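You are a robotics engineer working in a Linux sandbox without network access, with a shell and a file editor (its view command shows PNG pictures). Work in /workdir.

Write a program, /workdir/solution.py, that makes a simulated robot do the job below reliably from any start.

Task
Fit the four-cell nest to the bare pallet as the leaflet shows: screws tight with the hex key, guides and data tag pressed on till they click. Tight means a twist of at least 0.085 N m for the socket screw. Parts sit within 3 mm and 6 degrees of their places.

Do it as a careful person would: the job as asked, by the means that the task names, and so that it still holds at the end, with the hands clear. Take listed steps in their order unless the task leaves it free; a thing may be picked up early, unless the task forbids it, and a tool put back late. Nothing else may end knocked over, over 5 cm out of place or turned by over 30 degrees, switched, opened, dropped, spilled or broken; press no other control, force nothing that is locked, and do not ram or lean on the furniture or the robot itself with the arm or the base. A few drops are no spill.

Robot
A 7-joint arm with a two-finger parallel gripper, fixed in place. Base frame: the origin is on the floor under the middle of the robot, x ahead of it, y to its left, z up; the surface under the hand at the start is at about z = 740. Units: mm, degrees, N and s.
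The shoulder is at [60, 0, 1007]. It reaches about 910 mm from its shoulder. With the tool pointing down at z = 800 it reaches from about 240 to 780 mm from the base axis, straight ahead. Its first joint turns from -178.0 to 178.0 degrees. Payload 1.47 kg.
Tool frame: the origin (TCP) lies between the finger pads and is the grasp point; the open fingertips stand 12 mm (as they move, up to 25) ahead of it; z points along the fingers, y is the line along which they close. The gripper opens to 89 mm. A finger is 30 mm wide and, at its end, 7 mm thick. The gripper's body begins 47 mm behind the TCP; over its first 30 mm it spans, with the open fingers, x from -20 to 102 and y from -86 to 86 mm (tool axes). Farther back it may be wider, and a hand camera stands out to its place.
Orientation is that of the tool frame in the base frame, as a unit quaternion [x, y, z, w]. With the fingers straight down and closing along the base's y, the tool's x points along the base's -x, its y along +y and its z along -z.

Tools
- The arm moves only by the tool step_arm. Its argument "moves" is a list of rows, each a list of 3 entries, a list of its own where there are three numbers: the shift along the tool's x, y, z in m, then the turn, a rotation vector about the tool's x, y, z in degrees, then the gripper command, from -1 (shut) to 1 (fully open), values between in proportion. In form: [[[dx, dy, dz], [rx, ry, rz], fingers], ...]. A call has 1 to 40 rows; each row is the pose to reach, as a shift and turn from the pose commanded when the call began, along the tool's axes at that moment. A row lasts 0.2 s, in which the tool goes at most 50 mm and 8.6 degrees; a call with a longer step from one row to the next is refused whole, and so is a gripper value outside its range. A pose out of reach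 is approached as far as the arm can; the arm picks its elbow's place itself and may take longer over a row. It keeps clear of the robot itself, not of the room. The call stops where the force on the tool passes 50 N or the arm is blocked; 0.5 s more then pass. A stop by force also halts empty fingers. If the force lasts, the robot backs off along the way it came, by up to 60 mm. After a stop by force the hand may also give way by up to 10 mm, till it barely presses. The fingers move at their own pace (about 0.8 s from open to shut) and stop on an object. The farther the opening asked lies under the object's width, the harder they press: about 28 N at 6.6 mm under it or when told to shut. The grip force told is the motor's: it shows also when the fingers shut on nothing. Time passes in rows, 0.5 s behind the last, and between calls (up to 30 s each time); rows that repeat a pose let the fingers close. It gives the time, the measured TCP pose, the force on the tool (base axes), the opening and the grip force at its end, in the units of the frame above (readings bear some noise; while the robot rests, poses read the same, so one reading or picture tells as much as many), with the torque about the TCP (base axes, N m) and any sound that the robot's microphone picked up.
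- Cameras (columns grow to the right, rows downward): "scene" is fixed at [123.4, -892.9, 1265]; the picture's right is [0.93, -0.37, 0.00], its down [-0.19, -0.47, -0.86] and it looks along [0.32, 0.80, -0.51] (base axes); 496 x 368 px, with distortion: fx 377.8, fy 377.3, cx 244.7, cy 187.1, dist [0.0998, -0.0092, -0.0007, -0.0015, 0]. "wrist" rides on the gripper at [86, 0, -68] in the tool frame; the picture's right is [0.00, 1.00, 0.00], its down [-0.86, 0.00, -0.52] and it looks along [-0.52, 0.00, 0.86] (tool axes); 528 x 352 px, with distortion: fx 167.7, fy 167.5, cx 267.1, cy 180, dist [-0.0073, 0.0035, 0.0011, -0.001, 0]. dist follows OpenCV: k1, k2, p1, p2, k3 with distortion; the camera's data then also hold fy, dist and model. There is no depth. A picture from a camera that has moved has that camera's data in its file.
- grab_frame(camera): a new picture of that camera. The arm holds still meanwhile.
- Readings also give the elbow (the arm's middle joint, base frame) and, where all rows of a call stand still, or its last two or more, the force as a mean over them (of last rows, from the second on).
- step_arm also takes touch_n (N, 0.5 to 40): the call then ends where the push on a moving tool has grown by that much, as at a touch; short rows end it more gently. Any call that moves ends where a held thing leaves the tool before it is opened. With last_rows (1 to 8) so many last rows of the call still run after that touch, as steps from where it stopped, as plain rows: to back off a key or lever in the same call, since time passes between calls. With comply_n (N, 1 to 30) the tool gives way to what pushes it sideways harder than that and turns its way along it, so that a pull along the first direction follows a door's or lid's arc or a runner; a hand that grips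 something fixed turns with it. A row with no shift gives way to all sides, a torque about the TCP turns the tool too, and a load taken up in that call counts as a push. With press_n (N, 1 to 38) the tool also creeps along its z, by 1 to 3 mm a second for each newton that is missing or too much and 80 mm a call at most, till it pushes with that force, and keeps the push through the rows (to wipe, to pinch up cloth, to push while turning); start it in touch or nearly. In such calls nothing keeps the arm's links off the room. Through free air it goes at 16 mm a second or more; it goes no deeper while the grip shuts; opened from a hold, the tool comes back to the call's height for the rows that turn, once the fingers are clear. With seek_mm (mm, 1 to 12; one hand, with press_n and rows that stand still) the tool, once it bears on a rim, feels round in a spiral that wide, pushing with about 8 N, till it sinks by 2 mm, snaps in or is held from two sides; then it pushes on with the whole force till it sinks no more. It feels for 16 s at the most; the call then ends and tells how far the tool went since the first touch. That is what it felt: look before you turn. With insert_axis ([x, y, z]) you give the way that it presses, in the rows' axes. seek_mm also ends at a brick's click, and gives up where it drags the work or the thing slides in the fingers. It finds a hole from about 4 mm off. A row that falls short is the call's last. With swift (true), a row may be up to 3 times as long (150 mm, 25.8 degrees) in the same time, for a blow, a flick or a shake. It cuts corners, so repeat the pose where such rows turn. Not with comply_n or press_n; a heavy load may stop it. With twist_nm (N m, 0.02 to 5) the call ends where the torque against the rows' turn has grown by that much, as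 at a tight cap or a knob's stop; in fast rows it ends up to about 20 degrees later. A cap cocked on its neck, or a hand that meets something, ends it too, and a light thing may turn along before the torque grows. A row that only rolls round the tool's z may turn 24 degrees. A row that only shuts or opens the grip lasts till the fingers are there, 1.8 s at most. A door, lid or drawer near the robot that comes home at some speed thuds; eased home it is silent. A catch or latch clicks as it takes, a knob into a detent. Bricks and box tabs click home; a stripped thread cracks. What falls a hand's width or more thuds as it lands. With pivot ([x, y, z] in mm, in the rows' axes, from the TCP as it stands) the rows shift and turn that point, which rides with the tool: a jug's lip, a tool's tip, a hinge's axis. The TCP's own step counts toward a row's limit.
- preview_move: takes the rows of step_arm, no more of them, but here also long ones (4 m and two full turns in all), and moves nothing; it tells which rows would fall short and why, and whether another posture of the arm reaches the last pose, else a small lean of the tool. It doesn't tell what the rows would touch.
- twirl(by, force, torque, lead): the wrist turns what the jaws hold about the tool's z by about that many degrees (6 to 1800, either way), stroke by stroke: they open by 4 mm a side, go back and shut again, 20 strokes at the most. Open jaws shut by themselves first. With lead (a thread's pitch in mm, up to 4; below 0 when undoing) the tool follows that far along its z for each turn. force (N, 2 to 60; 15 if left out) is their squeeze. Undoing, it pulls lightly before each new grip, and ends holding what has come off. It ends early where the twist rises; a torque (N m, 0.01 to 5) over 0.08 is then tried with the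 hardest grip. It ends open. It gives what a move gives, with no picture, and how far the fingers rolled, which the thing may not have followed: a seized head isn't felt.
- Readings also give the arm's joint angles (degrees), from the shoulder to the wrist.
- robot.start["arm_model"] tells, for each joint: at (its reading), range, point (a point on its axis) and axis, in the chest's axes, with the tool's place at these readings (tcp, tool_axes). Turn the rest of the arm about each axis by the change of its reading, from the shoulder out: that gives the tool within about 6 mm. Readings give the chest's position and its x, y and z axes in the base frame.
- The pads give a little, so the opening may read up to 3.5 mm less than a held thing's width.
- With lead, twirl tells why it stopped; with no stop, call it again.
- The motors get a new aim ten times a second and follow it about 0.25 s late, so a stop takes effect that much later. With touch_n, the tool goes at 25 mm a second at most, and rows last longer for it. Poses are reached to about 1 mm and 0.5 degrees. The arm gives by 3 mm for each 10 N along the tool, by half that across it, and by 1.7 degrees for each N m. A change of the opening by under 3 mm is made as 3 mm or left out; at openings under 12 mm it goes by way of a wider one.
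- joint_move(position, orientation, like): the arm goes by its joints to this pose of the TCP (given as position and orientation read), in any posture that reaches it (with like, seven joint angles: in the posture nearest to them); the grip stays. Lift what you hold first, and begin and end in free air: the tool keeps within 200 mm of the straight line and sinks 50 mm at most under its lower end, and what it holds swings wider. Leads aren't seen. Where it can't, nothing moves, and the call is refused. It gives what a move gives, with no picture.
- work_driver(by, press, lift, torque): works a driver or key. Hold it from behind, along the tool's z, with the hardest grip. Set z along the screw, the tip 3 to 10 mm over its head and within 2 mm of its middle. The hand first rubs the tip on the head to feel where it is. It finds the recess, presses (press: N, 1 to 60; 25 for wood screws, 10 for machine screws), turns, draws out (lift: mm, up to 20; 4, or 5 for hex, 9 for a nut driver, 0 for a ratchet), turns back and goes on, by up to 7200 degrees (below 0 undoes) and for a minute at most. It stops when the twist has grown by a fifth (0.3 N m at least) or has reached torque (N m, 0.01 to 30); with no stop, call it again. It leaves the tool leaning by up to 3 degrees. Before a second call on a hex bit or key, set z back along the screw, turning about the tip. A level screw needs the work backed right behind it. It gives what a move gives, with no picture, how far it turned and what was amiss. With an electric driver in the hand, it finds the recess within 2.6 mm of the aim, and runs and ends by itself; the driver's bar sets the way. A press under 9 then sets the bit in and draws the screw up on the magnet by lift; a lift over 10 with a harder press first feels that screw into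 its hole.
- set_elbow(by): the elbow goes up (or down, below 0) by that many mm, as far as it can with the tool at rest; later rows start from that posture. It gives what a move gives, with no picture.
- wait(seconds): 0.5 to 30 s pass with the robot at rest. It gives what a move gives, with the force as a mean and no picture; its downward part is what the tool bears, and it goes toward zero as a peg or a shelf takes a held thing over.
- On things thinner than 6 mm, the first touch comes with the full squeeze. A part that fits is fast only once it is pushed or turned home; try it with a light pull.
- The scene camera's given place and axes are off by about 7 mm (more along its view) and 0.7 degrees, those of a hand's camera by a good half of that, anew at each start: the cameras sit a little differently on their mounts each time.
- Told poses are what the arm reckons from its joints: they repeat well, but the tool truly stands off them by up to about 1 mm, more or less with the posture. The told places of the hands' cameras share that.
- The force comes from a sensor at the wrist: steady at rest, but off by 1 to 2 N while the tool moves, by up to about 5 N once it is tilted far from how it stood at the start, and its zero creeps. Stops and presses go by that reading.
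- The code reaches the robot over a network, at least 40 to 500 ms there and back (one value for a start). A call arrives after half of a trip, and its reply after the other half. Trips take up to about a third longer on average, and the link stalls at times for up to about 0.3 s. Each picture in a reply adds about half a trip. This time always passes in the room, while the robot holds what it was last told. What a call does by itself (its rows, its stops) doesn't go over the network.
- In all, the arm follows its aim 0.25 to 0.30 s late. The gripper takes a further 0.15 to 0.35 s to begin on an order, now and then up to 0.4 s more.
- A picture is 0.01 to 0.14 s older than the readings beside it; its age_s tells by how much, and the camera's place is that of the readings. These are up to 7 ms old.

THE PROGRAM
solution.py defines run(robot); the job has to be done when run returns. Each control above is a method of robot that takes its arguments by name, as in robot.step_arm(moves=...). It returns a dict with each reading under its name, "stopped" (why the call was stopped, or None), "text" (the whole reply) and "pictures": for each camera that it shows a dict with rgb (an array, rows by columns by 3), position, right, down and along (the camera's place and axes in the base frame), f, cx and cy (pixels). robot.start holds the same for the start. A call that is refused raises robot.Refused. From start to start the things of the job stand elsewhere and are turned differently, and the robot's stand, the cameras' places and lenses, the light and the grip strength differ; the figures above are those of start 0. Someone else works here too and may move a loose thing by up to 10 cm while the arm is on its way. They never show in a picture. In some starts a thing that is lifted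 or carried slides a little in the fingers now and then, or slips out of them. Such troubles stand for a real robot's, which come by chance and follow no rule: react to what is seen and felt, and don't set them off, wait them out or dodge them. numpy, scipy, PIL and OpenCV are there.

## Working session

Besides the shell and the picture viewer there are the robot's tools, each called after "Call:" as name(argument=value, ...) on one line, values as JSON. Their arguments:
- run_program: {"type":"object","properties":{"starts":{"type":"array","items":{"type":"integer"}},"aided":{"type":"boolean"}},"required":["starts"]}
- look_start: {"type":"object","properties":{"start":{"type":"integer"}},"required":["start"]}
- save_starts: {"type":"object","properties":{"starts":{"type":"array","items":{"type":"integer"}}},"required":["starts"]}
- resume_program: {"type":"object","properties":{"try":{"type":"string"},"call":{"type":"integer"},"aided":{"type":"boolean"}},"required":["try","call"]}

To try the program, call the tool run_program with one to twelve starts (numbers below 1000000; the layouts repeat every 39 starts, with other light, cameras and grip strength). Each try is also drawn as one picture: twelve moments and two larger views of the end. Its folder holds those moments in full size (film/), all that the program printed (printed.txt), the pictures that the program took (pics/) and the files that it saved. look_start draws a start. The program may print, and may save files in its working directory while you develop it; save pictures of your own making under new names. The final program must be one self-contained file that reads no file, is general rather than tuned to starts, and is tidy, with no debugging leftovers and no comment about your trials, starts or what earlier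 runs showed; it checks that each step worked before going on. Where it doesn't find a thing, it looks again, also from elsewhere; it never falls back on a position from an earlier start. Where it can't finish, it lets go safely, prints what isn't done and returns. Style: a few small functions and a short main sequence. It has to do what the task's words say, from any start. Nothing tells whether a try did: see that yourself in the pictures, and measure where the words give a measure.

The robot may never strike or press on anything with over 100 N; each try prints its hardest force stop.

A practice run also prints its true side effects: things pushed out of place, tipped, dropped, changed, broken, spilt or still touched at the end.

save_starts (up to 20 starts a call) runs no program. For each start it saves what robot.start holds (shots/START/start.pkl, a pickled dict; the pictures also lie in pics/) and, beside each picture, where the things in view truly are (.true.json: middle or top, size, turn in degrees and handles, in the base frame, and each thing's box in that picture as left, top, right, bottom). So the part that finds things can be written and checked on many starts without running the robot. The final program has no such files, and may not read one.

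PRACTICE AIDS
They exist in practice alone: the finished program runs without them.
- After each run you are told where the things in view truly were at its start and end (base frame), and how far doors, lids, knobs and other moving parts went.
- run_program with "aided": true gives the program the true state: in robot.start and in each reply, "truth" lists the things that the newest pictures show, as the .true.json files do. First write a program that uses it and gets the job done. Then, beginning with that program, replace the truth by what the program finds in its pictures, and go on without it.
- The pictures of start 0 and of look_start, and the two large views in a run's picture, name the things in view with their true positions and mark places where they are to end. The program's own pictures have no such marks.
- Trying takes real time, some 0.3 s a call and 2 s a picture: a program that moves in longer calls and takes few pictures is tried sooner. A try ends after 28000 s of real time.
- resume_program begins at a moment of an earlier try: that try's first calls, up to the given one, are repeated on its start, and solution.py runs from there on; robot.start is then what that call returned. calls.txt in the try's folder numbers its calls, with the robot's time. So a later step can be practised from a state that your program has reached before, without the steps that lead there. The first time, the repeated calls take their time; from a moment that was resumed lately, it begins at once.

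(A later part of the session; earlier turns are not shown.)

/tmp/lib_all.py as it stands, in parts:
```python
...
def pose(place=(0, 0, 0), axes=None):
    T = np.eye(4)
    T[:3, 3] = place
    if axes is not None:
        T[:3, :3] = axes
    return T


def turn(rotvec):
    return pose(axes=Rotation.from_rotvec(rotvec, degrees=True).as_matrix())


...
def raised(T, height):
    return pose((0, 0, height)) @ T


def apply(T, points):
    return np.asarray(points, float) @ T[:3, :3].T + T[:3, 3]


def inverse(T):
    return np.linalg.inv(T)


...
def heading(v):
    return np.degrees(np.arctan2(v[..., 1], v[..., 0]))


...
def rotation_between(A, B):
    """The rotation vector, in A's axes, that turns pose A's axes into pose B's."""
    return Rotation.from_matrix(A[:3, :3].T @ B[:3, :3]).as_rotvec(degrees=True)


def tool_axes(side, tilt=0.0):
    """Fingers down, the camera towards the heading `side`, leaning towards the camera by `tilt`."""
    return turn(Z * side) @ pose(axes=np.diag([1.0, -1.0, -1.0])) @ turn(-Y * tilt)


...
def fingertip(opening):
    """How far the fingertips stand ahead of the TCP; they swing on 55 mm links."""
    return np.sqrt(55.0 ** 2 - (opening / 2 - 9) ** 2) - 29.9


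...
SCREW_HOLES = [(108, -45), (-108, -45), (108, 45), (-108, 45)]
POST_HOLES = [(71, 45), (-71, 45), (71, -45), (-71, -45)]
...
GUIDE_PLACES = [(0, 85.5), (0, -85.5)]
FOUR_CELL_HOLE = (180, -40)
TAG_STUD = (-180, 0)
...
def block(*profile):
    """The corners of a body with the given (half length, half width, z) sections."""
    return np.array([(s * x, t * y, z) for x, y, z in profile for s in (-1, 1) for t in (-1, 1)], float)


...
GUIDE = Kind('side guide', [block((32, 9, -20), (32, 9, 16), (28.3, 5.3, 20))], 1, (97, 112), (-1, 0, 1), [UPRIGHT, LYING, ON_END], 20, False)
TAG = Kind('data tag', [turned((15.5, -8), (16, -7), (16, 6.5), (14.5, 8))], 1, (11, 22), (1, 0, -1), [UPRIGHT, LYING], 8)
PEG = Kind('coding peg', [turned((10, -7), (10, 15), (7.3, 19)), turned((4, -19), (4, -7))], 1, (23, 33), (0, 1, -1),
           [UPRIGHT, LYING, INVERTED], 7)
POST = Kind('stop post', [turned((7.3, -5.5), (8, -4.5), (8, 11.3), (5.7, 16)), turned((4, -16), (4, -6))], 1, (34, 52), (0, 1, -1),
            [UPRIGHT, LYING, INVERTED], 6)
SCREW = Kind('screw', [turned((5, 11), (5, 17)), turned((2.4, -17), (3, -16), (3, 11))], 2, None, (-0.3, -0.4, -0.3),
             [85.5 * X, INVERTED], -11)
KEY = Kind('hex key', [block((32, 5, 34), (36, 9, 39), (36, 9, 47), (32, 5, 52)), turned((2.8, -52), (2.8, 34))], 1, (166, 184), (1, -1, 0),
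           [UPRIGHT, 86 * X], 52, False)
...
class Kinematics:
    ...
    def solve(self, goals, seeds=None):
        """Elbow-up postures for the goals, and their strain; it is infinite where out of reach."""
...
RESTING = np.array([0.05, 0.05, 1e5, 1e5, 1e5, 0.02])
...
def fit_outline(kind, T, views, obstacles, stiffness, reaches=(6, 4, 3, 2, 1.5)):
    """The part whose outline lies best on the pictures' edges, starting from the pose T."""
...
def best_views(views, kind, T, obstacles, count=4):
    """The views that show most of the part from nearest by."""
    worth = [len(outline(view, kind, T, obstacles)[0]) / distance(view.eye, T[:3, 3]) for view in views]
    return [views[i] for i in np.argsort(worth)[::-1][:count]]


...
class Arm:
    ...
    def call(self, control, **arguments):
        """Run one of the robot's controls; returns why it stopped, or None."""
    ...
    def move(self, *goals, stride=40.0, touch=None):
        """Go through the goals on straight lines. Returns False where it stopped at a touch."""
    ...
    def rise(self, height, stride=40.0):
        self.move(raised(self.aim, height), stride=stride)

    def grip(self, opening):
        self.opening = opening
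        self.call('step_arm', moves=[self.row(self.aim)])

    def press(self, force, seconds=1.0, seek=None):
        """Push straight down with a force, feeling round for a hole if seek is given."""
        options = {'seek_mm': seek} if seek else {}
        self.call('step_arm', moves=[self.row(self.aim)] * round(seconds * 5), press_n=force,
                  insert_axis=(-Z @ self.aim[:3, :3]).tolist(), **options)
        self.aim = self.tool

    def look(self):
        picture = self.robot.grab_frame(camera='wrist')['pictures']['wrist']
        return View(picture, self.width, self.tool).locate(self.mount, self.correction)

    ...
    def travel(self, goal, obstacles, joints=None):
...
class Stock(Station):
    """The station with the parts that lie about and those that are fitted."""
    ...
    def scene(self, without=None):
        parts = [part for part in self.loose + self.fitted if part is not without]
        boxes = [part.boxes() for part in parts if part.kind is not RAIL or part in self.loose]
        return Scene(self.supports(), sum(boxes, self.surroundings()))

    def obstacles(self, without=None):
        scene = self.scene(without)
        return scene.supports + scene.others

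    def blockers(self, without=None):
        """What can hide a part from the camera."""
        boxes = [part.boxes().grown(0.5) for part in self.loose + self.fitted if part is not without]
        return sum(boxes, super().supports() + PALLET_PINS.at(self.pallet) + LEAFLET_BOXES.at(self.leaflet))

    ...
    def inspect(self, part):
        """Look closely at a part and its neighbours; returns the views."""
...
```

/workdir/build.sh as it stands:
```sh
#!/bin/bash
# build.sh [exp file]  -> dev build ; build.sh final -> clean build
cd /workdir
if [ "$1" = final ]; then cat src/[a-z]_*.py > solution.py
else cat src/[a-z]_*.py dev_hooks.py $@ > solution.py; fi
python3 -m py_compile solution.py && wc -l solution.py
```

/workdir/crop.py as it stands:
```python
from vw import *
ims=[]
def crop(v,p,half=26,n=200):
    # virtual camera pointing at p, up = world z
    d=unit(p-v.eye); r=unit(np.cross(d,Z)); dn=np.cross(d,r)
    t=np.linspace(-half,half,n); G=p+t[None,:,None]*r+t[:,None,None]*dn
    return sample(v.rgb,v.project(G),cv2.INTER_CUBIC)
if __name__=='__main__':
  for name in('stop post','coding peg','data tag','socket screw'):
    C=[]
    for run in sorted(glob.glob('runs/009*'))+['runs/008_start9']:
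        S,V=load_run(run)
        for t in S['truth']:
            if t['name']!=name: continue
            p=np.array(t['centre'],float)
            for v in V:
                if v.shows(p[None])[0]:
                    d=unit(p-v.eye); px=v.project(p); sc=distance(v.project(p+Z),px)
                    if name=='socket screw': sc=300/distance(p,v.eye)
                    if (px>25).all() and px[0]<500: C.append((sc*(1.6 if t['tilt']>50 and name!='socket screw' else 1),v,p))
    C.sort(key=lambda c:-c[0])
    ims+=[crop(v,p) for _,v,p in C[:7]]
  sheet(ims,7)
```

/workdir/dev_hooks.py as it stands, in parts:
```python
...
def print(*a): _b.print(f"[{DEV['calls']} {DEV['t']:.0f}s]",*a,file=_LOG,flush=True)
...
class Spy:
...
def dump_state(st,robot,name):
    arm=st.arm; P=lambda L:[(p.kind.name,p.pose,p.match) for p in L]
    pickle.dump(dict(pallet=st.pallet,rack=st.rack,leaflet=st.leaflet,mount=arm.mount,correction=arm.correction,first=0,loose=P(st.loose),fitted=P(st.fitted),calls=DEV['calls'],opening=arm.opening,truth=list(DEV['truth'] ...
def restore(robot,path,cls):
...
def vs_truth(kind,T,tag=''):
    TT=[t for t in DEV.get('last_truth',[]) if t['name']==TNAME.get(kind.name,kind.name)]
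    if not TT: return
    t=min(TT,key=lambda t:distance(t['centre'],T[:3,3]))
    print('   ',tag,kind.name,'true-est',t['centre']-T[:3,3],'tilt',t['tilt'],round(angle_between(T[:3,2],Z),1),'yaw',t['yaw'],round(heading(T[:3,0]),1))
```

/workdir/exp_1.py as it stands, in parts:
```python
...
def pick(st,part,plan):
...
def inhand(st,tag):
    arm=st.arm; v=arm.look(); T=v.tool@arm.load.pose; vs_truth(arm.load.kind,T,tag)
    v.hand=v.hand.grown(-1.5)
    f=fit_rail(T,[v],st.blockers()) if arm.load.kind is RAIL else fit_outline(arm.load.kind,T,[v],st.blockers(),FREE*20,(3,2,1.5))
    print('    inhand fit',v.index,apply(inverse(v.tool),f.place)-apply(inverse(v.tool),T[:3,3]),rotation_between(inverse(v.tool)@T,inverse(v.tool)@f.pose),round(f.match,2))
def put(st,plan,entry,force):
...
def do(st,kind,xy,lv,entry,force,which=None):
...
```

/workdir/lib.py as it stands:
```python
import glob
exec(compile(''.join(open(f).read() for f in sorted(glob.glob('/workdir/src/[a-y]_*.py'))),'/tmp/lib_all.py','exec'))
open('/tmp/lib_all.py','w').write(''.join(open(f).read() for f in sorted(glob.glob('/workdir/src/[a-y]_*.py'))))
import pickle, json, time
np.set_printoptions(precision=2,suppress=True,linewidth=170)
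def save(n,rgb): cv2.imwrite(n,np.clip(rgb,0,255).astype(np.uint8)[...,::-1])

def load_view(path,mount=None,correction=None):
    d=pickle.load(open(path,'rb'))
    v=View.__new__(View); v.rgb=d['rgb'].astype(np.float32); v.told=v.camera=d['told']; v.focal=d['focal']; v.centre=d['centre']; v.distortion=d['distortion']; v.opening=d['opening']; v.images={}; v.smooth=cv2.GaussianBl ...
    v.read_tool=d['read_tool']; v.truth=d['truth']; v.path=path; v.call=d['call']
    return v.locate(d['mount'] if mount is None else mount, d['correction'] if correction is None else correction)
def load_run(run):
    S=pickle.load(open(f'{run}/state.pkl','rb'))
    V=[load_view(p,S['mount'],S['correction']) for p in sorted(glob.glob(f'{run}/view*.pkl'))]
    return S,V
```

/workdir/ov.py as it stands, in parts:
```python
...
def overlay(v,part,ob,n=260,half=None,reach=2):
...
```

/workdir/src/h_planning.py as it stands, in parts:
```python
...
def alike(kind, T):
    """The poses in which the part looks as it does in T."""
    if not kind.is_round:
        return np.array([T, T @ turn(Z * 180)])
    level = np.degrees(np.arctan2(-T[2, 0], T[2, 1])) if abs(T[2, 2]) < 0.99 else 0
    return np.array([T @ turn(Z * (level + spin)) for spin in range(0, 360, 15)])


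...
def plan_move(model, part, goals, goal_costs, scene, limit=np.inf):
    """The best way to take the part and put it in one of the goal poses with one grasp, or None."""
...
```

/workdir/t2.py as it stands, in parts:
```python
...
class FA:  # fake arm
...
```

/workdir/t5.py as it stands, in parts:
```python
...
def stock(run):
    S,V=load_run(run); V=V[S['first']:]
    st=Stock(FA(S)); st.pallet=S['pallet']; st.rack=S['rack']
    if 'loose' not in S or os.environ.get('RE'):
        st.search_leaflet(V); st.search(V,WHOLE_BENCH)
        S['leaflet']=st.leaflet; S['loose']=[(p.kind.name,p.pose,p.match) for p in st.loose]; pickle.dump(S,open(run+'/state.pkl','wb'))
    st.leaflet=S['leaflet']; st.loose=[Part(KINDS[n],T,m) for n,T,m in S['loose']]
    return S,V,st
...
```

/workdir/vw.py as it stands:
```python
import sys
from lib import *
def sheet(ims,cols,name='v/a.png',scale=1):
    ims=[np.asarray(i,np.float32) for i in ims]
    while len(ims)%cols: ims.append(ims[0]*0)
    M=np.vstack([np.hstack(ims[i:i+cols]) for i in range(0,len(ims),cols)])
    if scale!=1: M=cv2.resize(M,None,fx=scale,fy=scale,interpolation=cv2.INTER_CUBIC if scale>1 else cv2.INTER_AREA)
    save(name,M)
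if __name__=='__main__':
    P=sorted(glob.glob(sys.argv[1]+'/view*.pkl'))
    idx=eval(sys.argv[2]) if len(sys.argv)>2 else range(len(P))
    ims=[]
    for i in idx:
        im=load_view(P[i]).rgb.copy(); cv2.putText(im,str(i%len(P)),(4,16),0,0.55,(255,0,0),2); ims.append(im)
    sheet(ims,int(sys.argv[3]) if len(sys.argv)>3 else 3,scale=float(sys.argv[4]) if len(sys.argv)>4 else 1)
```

```bash
cd /workdir; cut -c1-330 runs/011_start0/log.txt; ls runs/011_start0/state*
```

```text
[35 64s] == rail cost 1.2006751218008485 tilts -8 -7 raise 0.0 match 0.8333333333333334
[37 68s] opening 43 43.5
[38 68s] approach fit [-0.12  0.09 -0.37] 1.0
[38 68s]     before rail true-est [-0.2   0.51 -0.31] tilt 0 0.1 yaw -4.0 176.4
[40 71s] floor 2.4283554412747748 True
[41 72s] width 28.0 tool-plan [-0.05 -0.04  0.08] [-0.6 -0.8  0.9]
[43 74s]     lifted rail true-est [ 0.44  0.63 -0.12] tilt 0 0.2 yaw -4.0 176.4
[43 74s]     inhand fit 3 [-0.08  0.38  0.06] [-0.   -0.2   0.11] 0.83
[46 79s]     hover rail true-est [-0.34 -0.02  0.15] tilt 0 0.2 yaw -90.0 90.0
[46 79s]     inhand fit 4 [-0.08  0.4   0.04] [ 0.   -0.21  0.12] 0.83
[47 82s]      step_arm {'touch_n': 3} [537.0, -92.8, 799.6] F [0.2, 0.2, -1.9] w 28.0 ['stopped in row 10: touch']
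[47 82s] down False 0.939283739994039 [ 0.2  0.2 -1.9]
[48 84s] after press [ 0.64 -0.19  0.34] [-4.4  0.5  7.4]
[52 90s]     END rail true-est [ 0.34 -0.25  0.06] tilt 0 0.0 yaw -90.0 -90.0
[56 97s] == rail cost 1.2612125553002984 tilts -7 -7 raise 0.0 match 1.0
[58 104s] opening 43 43.3
[59 104s] approach fit [ 0.01  0.07 -0.42] 1.0
[59 104s]     before rail true-est [ 0.54  0.36 -0.45] tilt 0 0.0 yaw 4.0 -175.9
[61 106s] floor 2.582815312801671 True
[62 108s] width 28.0 tool-plan [-0.24 -0.07  0.33] [-0.1 -0.2 -0.2]
[64 110s]     lifted rail true-est [ 0.99  0.01 -0.21] tilt 0 0.2 yaw 4.0 -175.9
[64 110s]     inhand fit 9 [0.5  0.32 0.45] [-0.   -0.03 -0.05] 0.67
[68 115s]     hover rail true-est [ 0.19 -1.02 -4.7 ] tilt 0 0.1 yaw -90.0 90.1
[68 115s]     inhand fit 10 [0.03 0.34 4.24] [-0.   -0.05  0.01] 1.0
[69 117s]      step_arm {'touch_n': 3} [446.2, -92.1, 814.2] F [0.1, 0.1, -2.4] w 28.0 ['stopped in row 3: touch']
[69 117s] down False 15.539283739994062 [ 0.1  0.1 -2.4]
[70 135s]      step_arm {'press_n': 10, 'seek_mm': 4} [447.0, -91.7, 802.3] F [1.4, -2.5, 4.5] w 28.4 ['the tool went since the first touch: [-0.3, 0.1, -0.9]']
[70 135s] after seek [0.34 0.77 3.64] [ 1.4 -2.5  4.5]
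[71 137s] after press [0.34 0.77 3.64] [ 0.2 -2.4  7.1]
[75 142s]     END rail true-est [ 0.34 -0.2   0.06] tilt 0 0.0 yaw -89.0 -90.0
[81 158s] == screw cost 3.5571104450948736 tilts 25 -60 raise 15.0 match 0.9174357106820679
[84 166s] opening 25 25.2
[85 166s] approach fit [-0.21  0.67 -0.  ] 0.8794935056197832
[85 166s]     before screw true-est [ 0.05  0.43 -0.19] tilt 85 85.5 yaw 171.0 9.2
[87 170s]      step_arm {'touch_n': 2} [314.8, -344.0, 769.2] F [0.2, -0.4, 0.7] w 25.2 ['stopped in row 12: touch']
[87 170s] floor 0.7281665287107586 False 0.16059838516720504
[89 173s] width 9.7 tool-plan [ 0.62 -0.3   0.53] [ 0.6 -0.5  0.1]
[91 174s]     lifted screw true-est [ 0.39 -0.13 -1.3 ] tilt 85 85.6 yaw 171.0 9.3
[91 174s]     inhand fit 15 [-0.48  0.31  0.97] [-1.67 -0.19  0.04] 0.85
[95 181s]     hover screw true-est [-0.06 -0.11 -0.62] tilt 1 0.1 yaw 76.0 -30.0
[95 181s]     inhand fit 16 [-1.23  0.2  -0.22] [ 3.62 -0.56  0.01] 0.71
[96 183s]      step_arm {'touch_n': 3} [459.1, -181.7, 825.9] F [-0.3, 0.9, 0.5] w 9.7 ['stopped in row 5: touch']
[96 183s] down False 7.441717599041567 [-0.3  0.9  0.5]
[97 189s]      step_arm {'press_n': 10, 'seek_mm': 4} [462.6, -183.6, 817.4] F [-0.5, 1.3, 0.8] w 9.7 ['the tool went since the first touch: [2.7, -1.4, -8.2]', 'stopped in row 5: it sank and bears again, or is held from two sides']
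[97 189s] after seek [ 3.71 -1.9  -1.06] [-0.5  1.3  0.8]
[101 194s]     END screw true-est [ 0.27 -0.2  -0.94] tilt 0 0.0 yaw 84.0 -90.0
[106 206s] == screw cost 3.704582960100221 tilts 25 -60 raise 15.0 match 0.8800315124523725
[108 211s] opening 25 25.2
[109 211s] approach fit [-0.9   0.18 -0.  ] 0.8816784903738162
[109 211s]     before screw true-est [-0.08  0.01 -0.19] tilt 85 85.5 yaw -126.0 72.5
[111 217s]      step_arm {'touch_n': 2} [328.4, -514.9, 769.3] F [0.4, 0.8, 0.4] w 25.2 ['stopped in row 12: touch']
[111 217s] floor 0.7284308827741199 False 0.2606008657681116
[113 220s] width 9.7 tool-plan [ 0.04 -0.12 -0.47] [0.6 0.5 0.6]
[115 221s]     lifted screw true-est [ 0.56  0.01 -0.28] tilt 85 85.5 yaw -126.0 72.7
[115 221s]     inhand fit 21 [-1.03  0.25  0.51] [-1.18 -0.74  0.1 ] 0.81
[120 229s]     hover screw true-est [-0.15 -1.08  0.02] tilt 1 0.2 yaw -74.0 -179.9
[120 229s]     inhand fit 22 [-1.28  0.1  -0.63] [ 3.03 -0.72 -0.07] 0.81
[121 232s] down True -0.25828240095836463 [0.4 0.1 0.2]
[125 236s]     END screw true-est [ 0.4  -0.2  -0.94] tilt 0 0.0 yaw -72.0 -90.0
runs/011_start0/state101.pkl
runs/011_start0/state125.pkl
runs/011_start0/state52.pkl
runs/011_start0/state75.pkl
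```

```bash
cd /workdir; cat > zz.py <<'EOF'
import sys
from vw import *
# zz.py run cols x0 y0 x1 y1 scale idx...
run=sys.argv[1]; cols=int(sys.argv[2]); x0,y0,x1,y1=map(int,sys.argv[3:7]); k=float(sys.argv[7])
ims=[]
for i in sys.argv[8:]:
    im=load_view(f'{run}/view{int(i):03d}.pkl').rgb[y0:y1,x0:x1]; im=(im/255)**.75*255
    im=cv2.resize(im,None,fx=k,fy=k,interpolation=cv2.INTER_CUBIC); cv2.putText(im,i,(3,14),0,.5,(255,0,0),2); ims.append(im)
sheet(ims,cols)
EOF
python3 zz.py runs/011_start0 5 207 140 327 280 2.5 14 15 16 17 22
```

```text
(no output)
```

View /workdir/v/a.png

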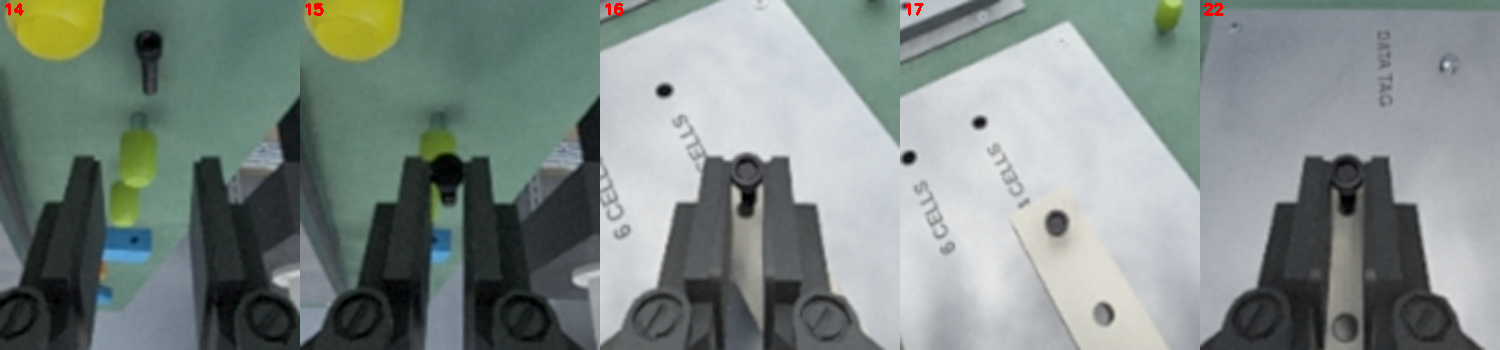

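```bash
cd /workdir; cat > exp_run.py <<'EOF'
def press_top(st,G,top,force):
    arm=st.arm; T=pose(apply(G,(0,0,top))+Z*fingertip(0))@tool_axes(heading(G[:3,0]))
    O=[T,T@turn(Z*180)]; q,s=arm.model.solve(np.array([raised(t,30) for t in O])); i=np.argmin(s+np.abs(q-arm.joints).max(1)/300)
    arm.travel(raised(O[i],30),st.obstacles(),q[i]); arm.grip(0); arm.move(raised(O[i],10))
    r=arm.move(raised(O[i],-3),stride=1.5,touch=2); print('top touch',r,arm.tool[2,3]-T[2,3])
    arm.press(force,2); print('top press',arm.tool[2,3]-T[2,3],arm.force)
    arm.move(raised(O[i],6)); r=arm.move(raised(O[i],-3),stride=1.5,touch=2); print('top touch',r,arm.tool[2,3]-T[2,3]); arm.rise(40); arm.grip(88); arm.look()
def run(robot):
    robot=Spy(robot); st=restore(robot,'/workdir/runs/011_start0/state125.pkl',Stock); arm=st.arm
    key=[p for p in st.loose if p.kind is KEY][0]; st.inspect(key); home=st.rack@pose((0,0,56))@turn(Z*90); print('key',key.match,key.place-home[:3,3],rotation_between(home,key.pose)); key.pose=home
    pl=plan_move(arm.model,key,alike(KEY,home),np.zeros(2),st.scene(key)); print(pl.cost,pl.width,inverse(home)@pl.pick)
    hold=pose((0,0,43-14+fingertip(18)))@tool_axes(0); pl.pick=pl.put=(home if (pl.pick[:3,0]@home[:3,0])>0 else home@turn(Z*180))@hold
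    pick(st,key,pl); inhand(st,'lifted')
    for xy in SCREW_HOLES[:2]:
        tip=apply(arm.load.pose,(0,0,-52)); T=pose(apply(st.pallet,(*xy,33+5))+Z*tip[2])@tool_axes(180)
        arm.travel(raised(T,25),st.obstacles()); arm.move(T); inhand(st,'over'); print('joints',arm.joints)
        for k in range(3):
            arm.call('work_driver',by=3000,press=10,lift=5,torque=0.12); print(arm.tool[:3,3]-T[:3,3],rotation_between(T,arm.tool),arm.joints)
            if 'torque' in arm.text.split('wrist_force')[0] or 'twist' in arm.text: break
            arm.aim=arm.tool; arm.move(raised(arm.tool,8)); arm.move(pose(T[:3,3])@tool_axes(heading(arm.tool[:3,0])))
        arm.aim=arm.tool; arm.move(raised(arm.tool,30),stride=10); arm.look(); vs_truth(SCREW,st.pallet@pose((*xy,11)))
    put(st,pl,32,0); arm.look(); vs_truth(KEY,home); st.loose.append(key)
    dump_state(st,robot,f"state{DEV['calls']}.pkl")
    do(st,GUIDE,GUIDE_PLACES[0],0,10,0); press_top(st,st.fitted[-1].pose,20,35); vs_truth(GUIDE,st.fitted[-1].pose)
    do(st,POST,POST_HOLES[0],22,10,8)
    do(st,PEG,FOUR_CELL_HOLE,0,12,8)
    do(st,TAG,TAG_STUD,0,8,0); press_top(st,st.fitted[-1].pose,8,35); vs_truth(TAG,st.fitted[-1].pose)
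EOF
./build.sh exp_1.py exp_run.py
```

```text
1342 solution.py
```

Call:
resume_program(try="011_start0", call=125, aided=true)

```text
start 0: the program crashed; ended at 259 s after 7 calls; force stops 0; side effects: none; picture: runs/012_start0/film.png
truly, at the start (base frame, mm): nest rail middle [519.0, 174.0, 751.0], turned 4.0 degrees; stop post middle [311.0, -234.0, 756.0], turned 119.0 degrees; stop post middle [311.0, -291.0, 756.0], turned -89.0 degrees; nest rail middle [511.0, 317.0, 751.0], turned -4.0 degrees; stop post middle [657.0, -139.0, 756.0], turned 44.0 degrees; stop post middle [457.0, -456.0, 760.0], turned -85.0 degrees; coding peg middle [340.0, -381.0, 759.0], turned -109.0 degrees; side guide middle [317.0, 158.0, 749.0], turned -61.0 degrees; socket screw middle [729.0, -316.0, 744.0], turned 1.0 degrees; socket screw middle [492.0, -517.0, 748.0], turned -168.0 degrees; side guide middle [310.0, -96.0, 749.0], turned 179.0 degrees; socket screw middle [314.0, -510.0, 744.0], turned -126.0 degrees; socket screw middle [312.0, -329.0, 744.0], turned 171.0 degrees; data tag middle [321.0, 8.0, 748.0], turned 53.0 degrees; bare pallet middle [492.0, -95.0, 761.0], turned -90.0 degrees; leaflet middle [797.0, -40.0, 873.0], turned -93.0 degrees
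truly, at the end (base frame, mm): stop post middle [311.0, -234.0, 756.0], turned 119.0 degrees; stop post middle [311.0, -291.0, 756.0], turned -89.0 degrees; nest rail middle [537.0, -95.0, 781.0], turned -90.0 degrees; stop post middle [657.0, -139.0, 756.0], turned 44.0 degrees; stop post middle [457.0, -456.0, 760.0], turned -85.0 degrees; coding peg middle [340.0, -381.0, 759.0], turned -109.0 degrees; socket screw middle [729.0, -316.0, 744.0], turned 1.0 degrees; socket screw middle [492.0, -517.0, 748.0], turned -168.0 degrees; side guide middle [310.0, -96.0, 749.0], turned 179.0 degrees; hex key middle [522.0, -485.0, 796.0], turned 0.0 degrees; bare pallet middle [492.0, -95.0, 761.0], turned -90.0 degrees
Traceback (most recent call last):
  File "solution.py", line 1326, in run
    pl=plan_move(arm.model,key,alike(KEY,home),np.zeros(2),st.scene(key)); print(pl.cost,pl.width,inverse(home)@pl.pick)
                                                                                 ^^^^^^^
AttributeError: 'NoneType' object has no attribute 'cost'
```

```bash
cd /workdir; cut -c1-420 runs/012_start0/log.txt | grep -v "approach fit\|before \|opening"; ls runs/012_start0/state*
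```

```text
[132 258s] key 0.4872529073555841 [-0.18 -0.27 -0.  ] [ 0.   -0.    0.79]ls: cannot access 'runs/012_start0/state*': No such file or directory
```

```bash
cd /workdir; cat > t6.py <<'EOF'
from t5 import *
from ov import overlay,tpose
from crop import crop
S=pickle.load(open('runs/010_start0/state.pkl','rb')); st=Stock(FA(S)); st.pallet,st.rack,st.leaflet=S['pallet'],S['rack'],S['leaflet']
V=[load_view(p) for p in sorted(glob.glob('runs/012_start0/view*.pkl'))]
home=st.rack@pose((0,0,56))@turn(Z*90); ob=st.blockers()
D=[(V,home,ob)]
for r in sorted(glob.glob('runs/009*')):
    S2,V2,s2=stock(r); s2.loose=[]; h=s2.rack@pose((0,0,56))@turn(Z*90); D.append((best_views(V2,KEY,h,s2.blockers()),h,s2.blockers()))
res=[]
for hh in (14,16,18):
  for c in (2,3.5,5):
    for ce in (1,3,5):
      KEY.solids[0]=block((36-ce,9-c,52-hh),(36,9,52-hh+c),(36,9,52-c),(36-ce,9-c,52))
      res.append((np.mean([fit_outline(KEY,h,W,o,RESTING,(2,1.5)).match for W,h,o in D]).round(3),hh,c,ce))
res.sort(reverse=True); print(res[:6])
_,hh,c,ce=res[0]; KEY.solids[0]=block((36-ce,9-c,52-hh),(36,9,52-hh+c),(36,9,52-c),(36-ce,9-c,52))
p=fit_outline(KEY,home,V,ob,RESTING)
sheet([overlay(v,p,ob,400,90) for v in V]+[crop(v,apply(home,(0,0,10)),70,400) for v in V],4)
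EOF
python3 t6.py 2>&1| cut -c1-300
```

```text
[(np.float64(0.629), 18, 2, 5), (np.float64(0.628), 18, 2, 3), (np.float64(0.623), 18, 3.5, 1), (np.float64(0.614), 18, 3.5, 3), (np.float64(0.61), 18, 2, 1), (np.float64(0.599), 18, 3.5, 5)]
```

View /workdir/v/a.png

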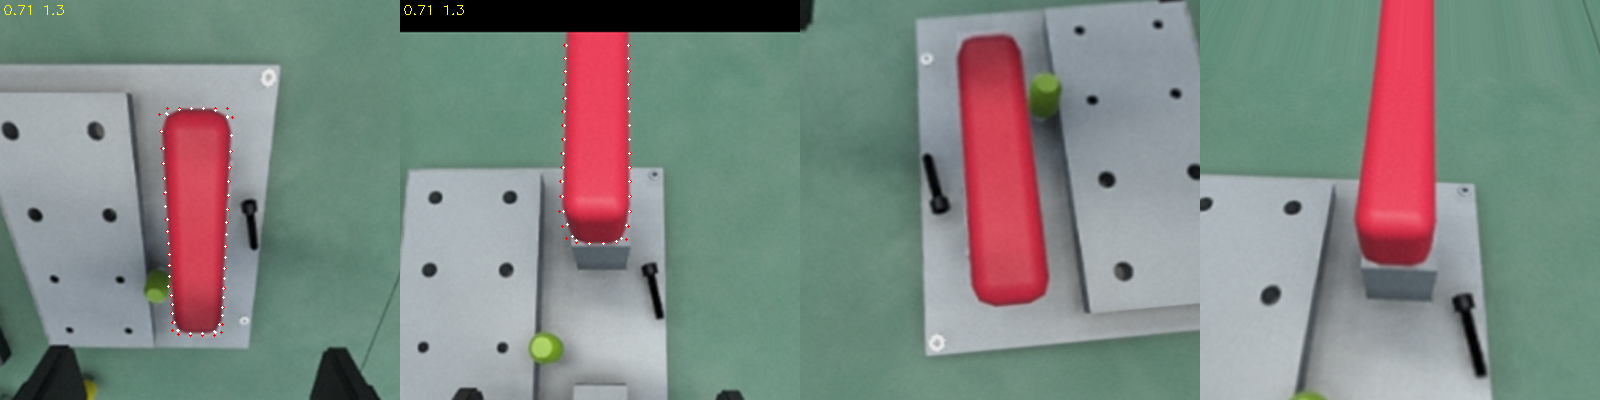

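```bash
cd /workdir && ls && wc -l src/*.py && cat build.sh
```

```text
__pycache__
build.sh
cal0.pkl
crop.py
dev_hooks.py
dv.py
exp_1.py
exp_base.py
exp_run.py
exp_setup.py
exp_survey.py
lib.py
mont.py
ov.py
pics
rot.py
runs
shots
solution.py
src
start0
t1.py
t2.py
t3.py
t4.py
t5.py
t6.py
tab.py
tab2.py
up.py
v
vw.py
zz.py
  148 src/a_geometry.py
  126 src/b_models.py
   64 src/c_kinematics.py
  157 src/d_camera.py
  191 src/e_finding.py
  147 src/f_arm.py
  174 src/g_station.py
  125 src/h_planning.py
   93 src/i_stock.py
 1225 total
#!/bin/bash
# build.sh [exp file]  -> dev build ; build.sh final -> clean build
cd /workdir
if [ "$1" = final ]; then cat src/[a-z]_*.py > solution.py
else cat src/[a-z]_*.py dev_hooks.py $@ > solution.py; fi
python3 -m py_compile solution.py && wc -l solution.py
```

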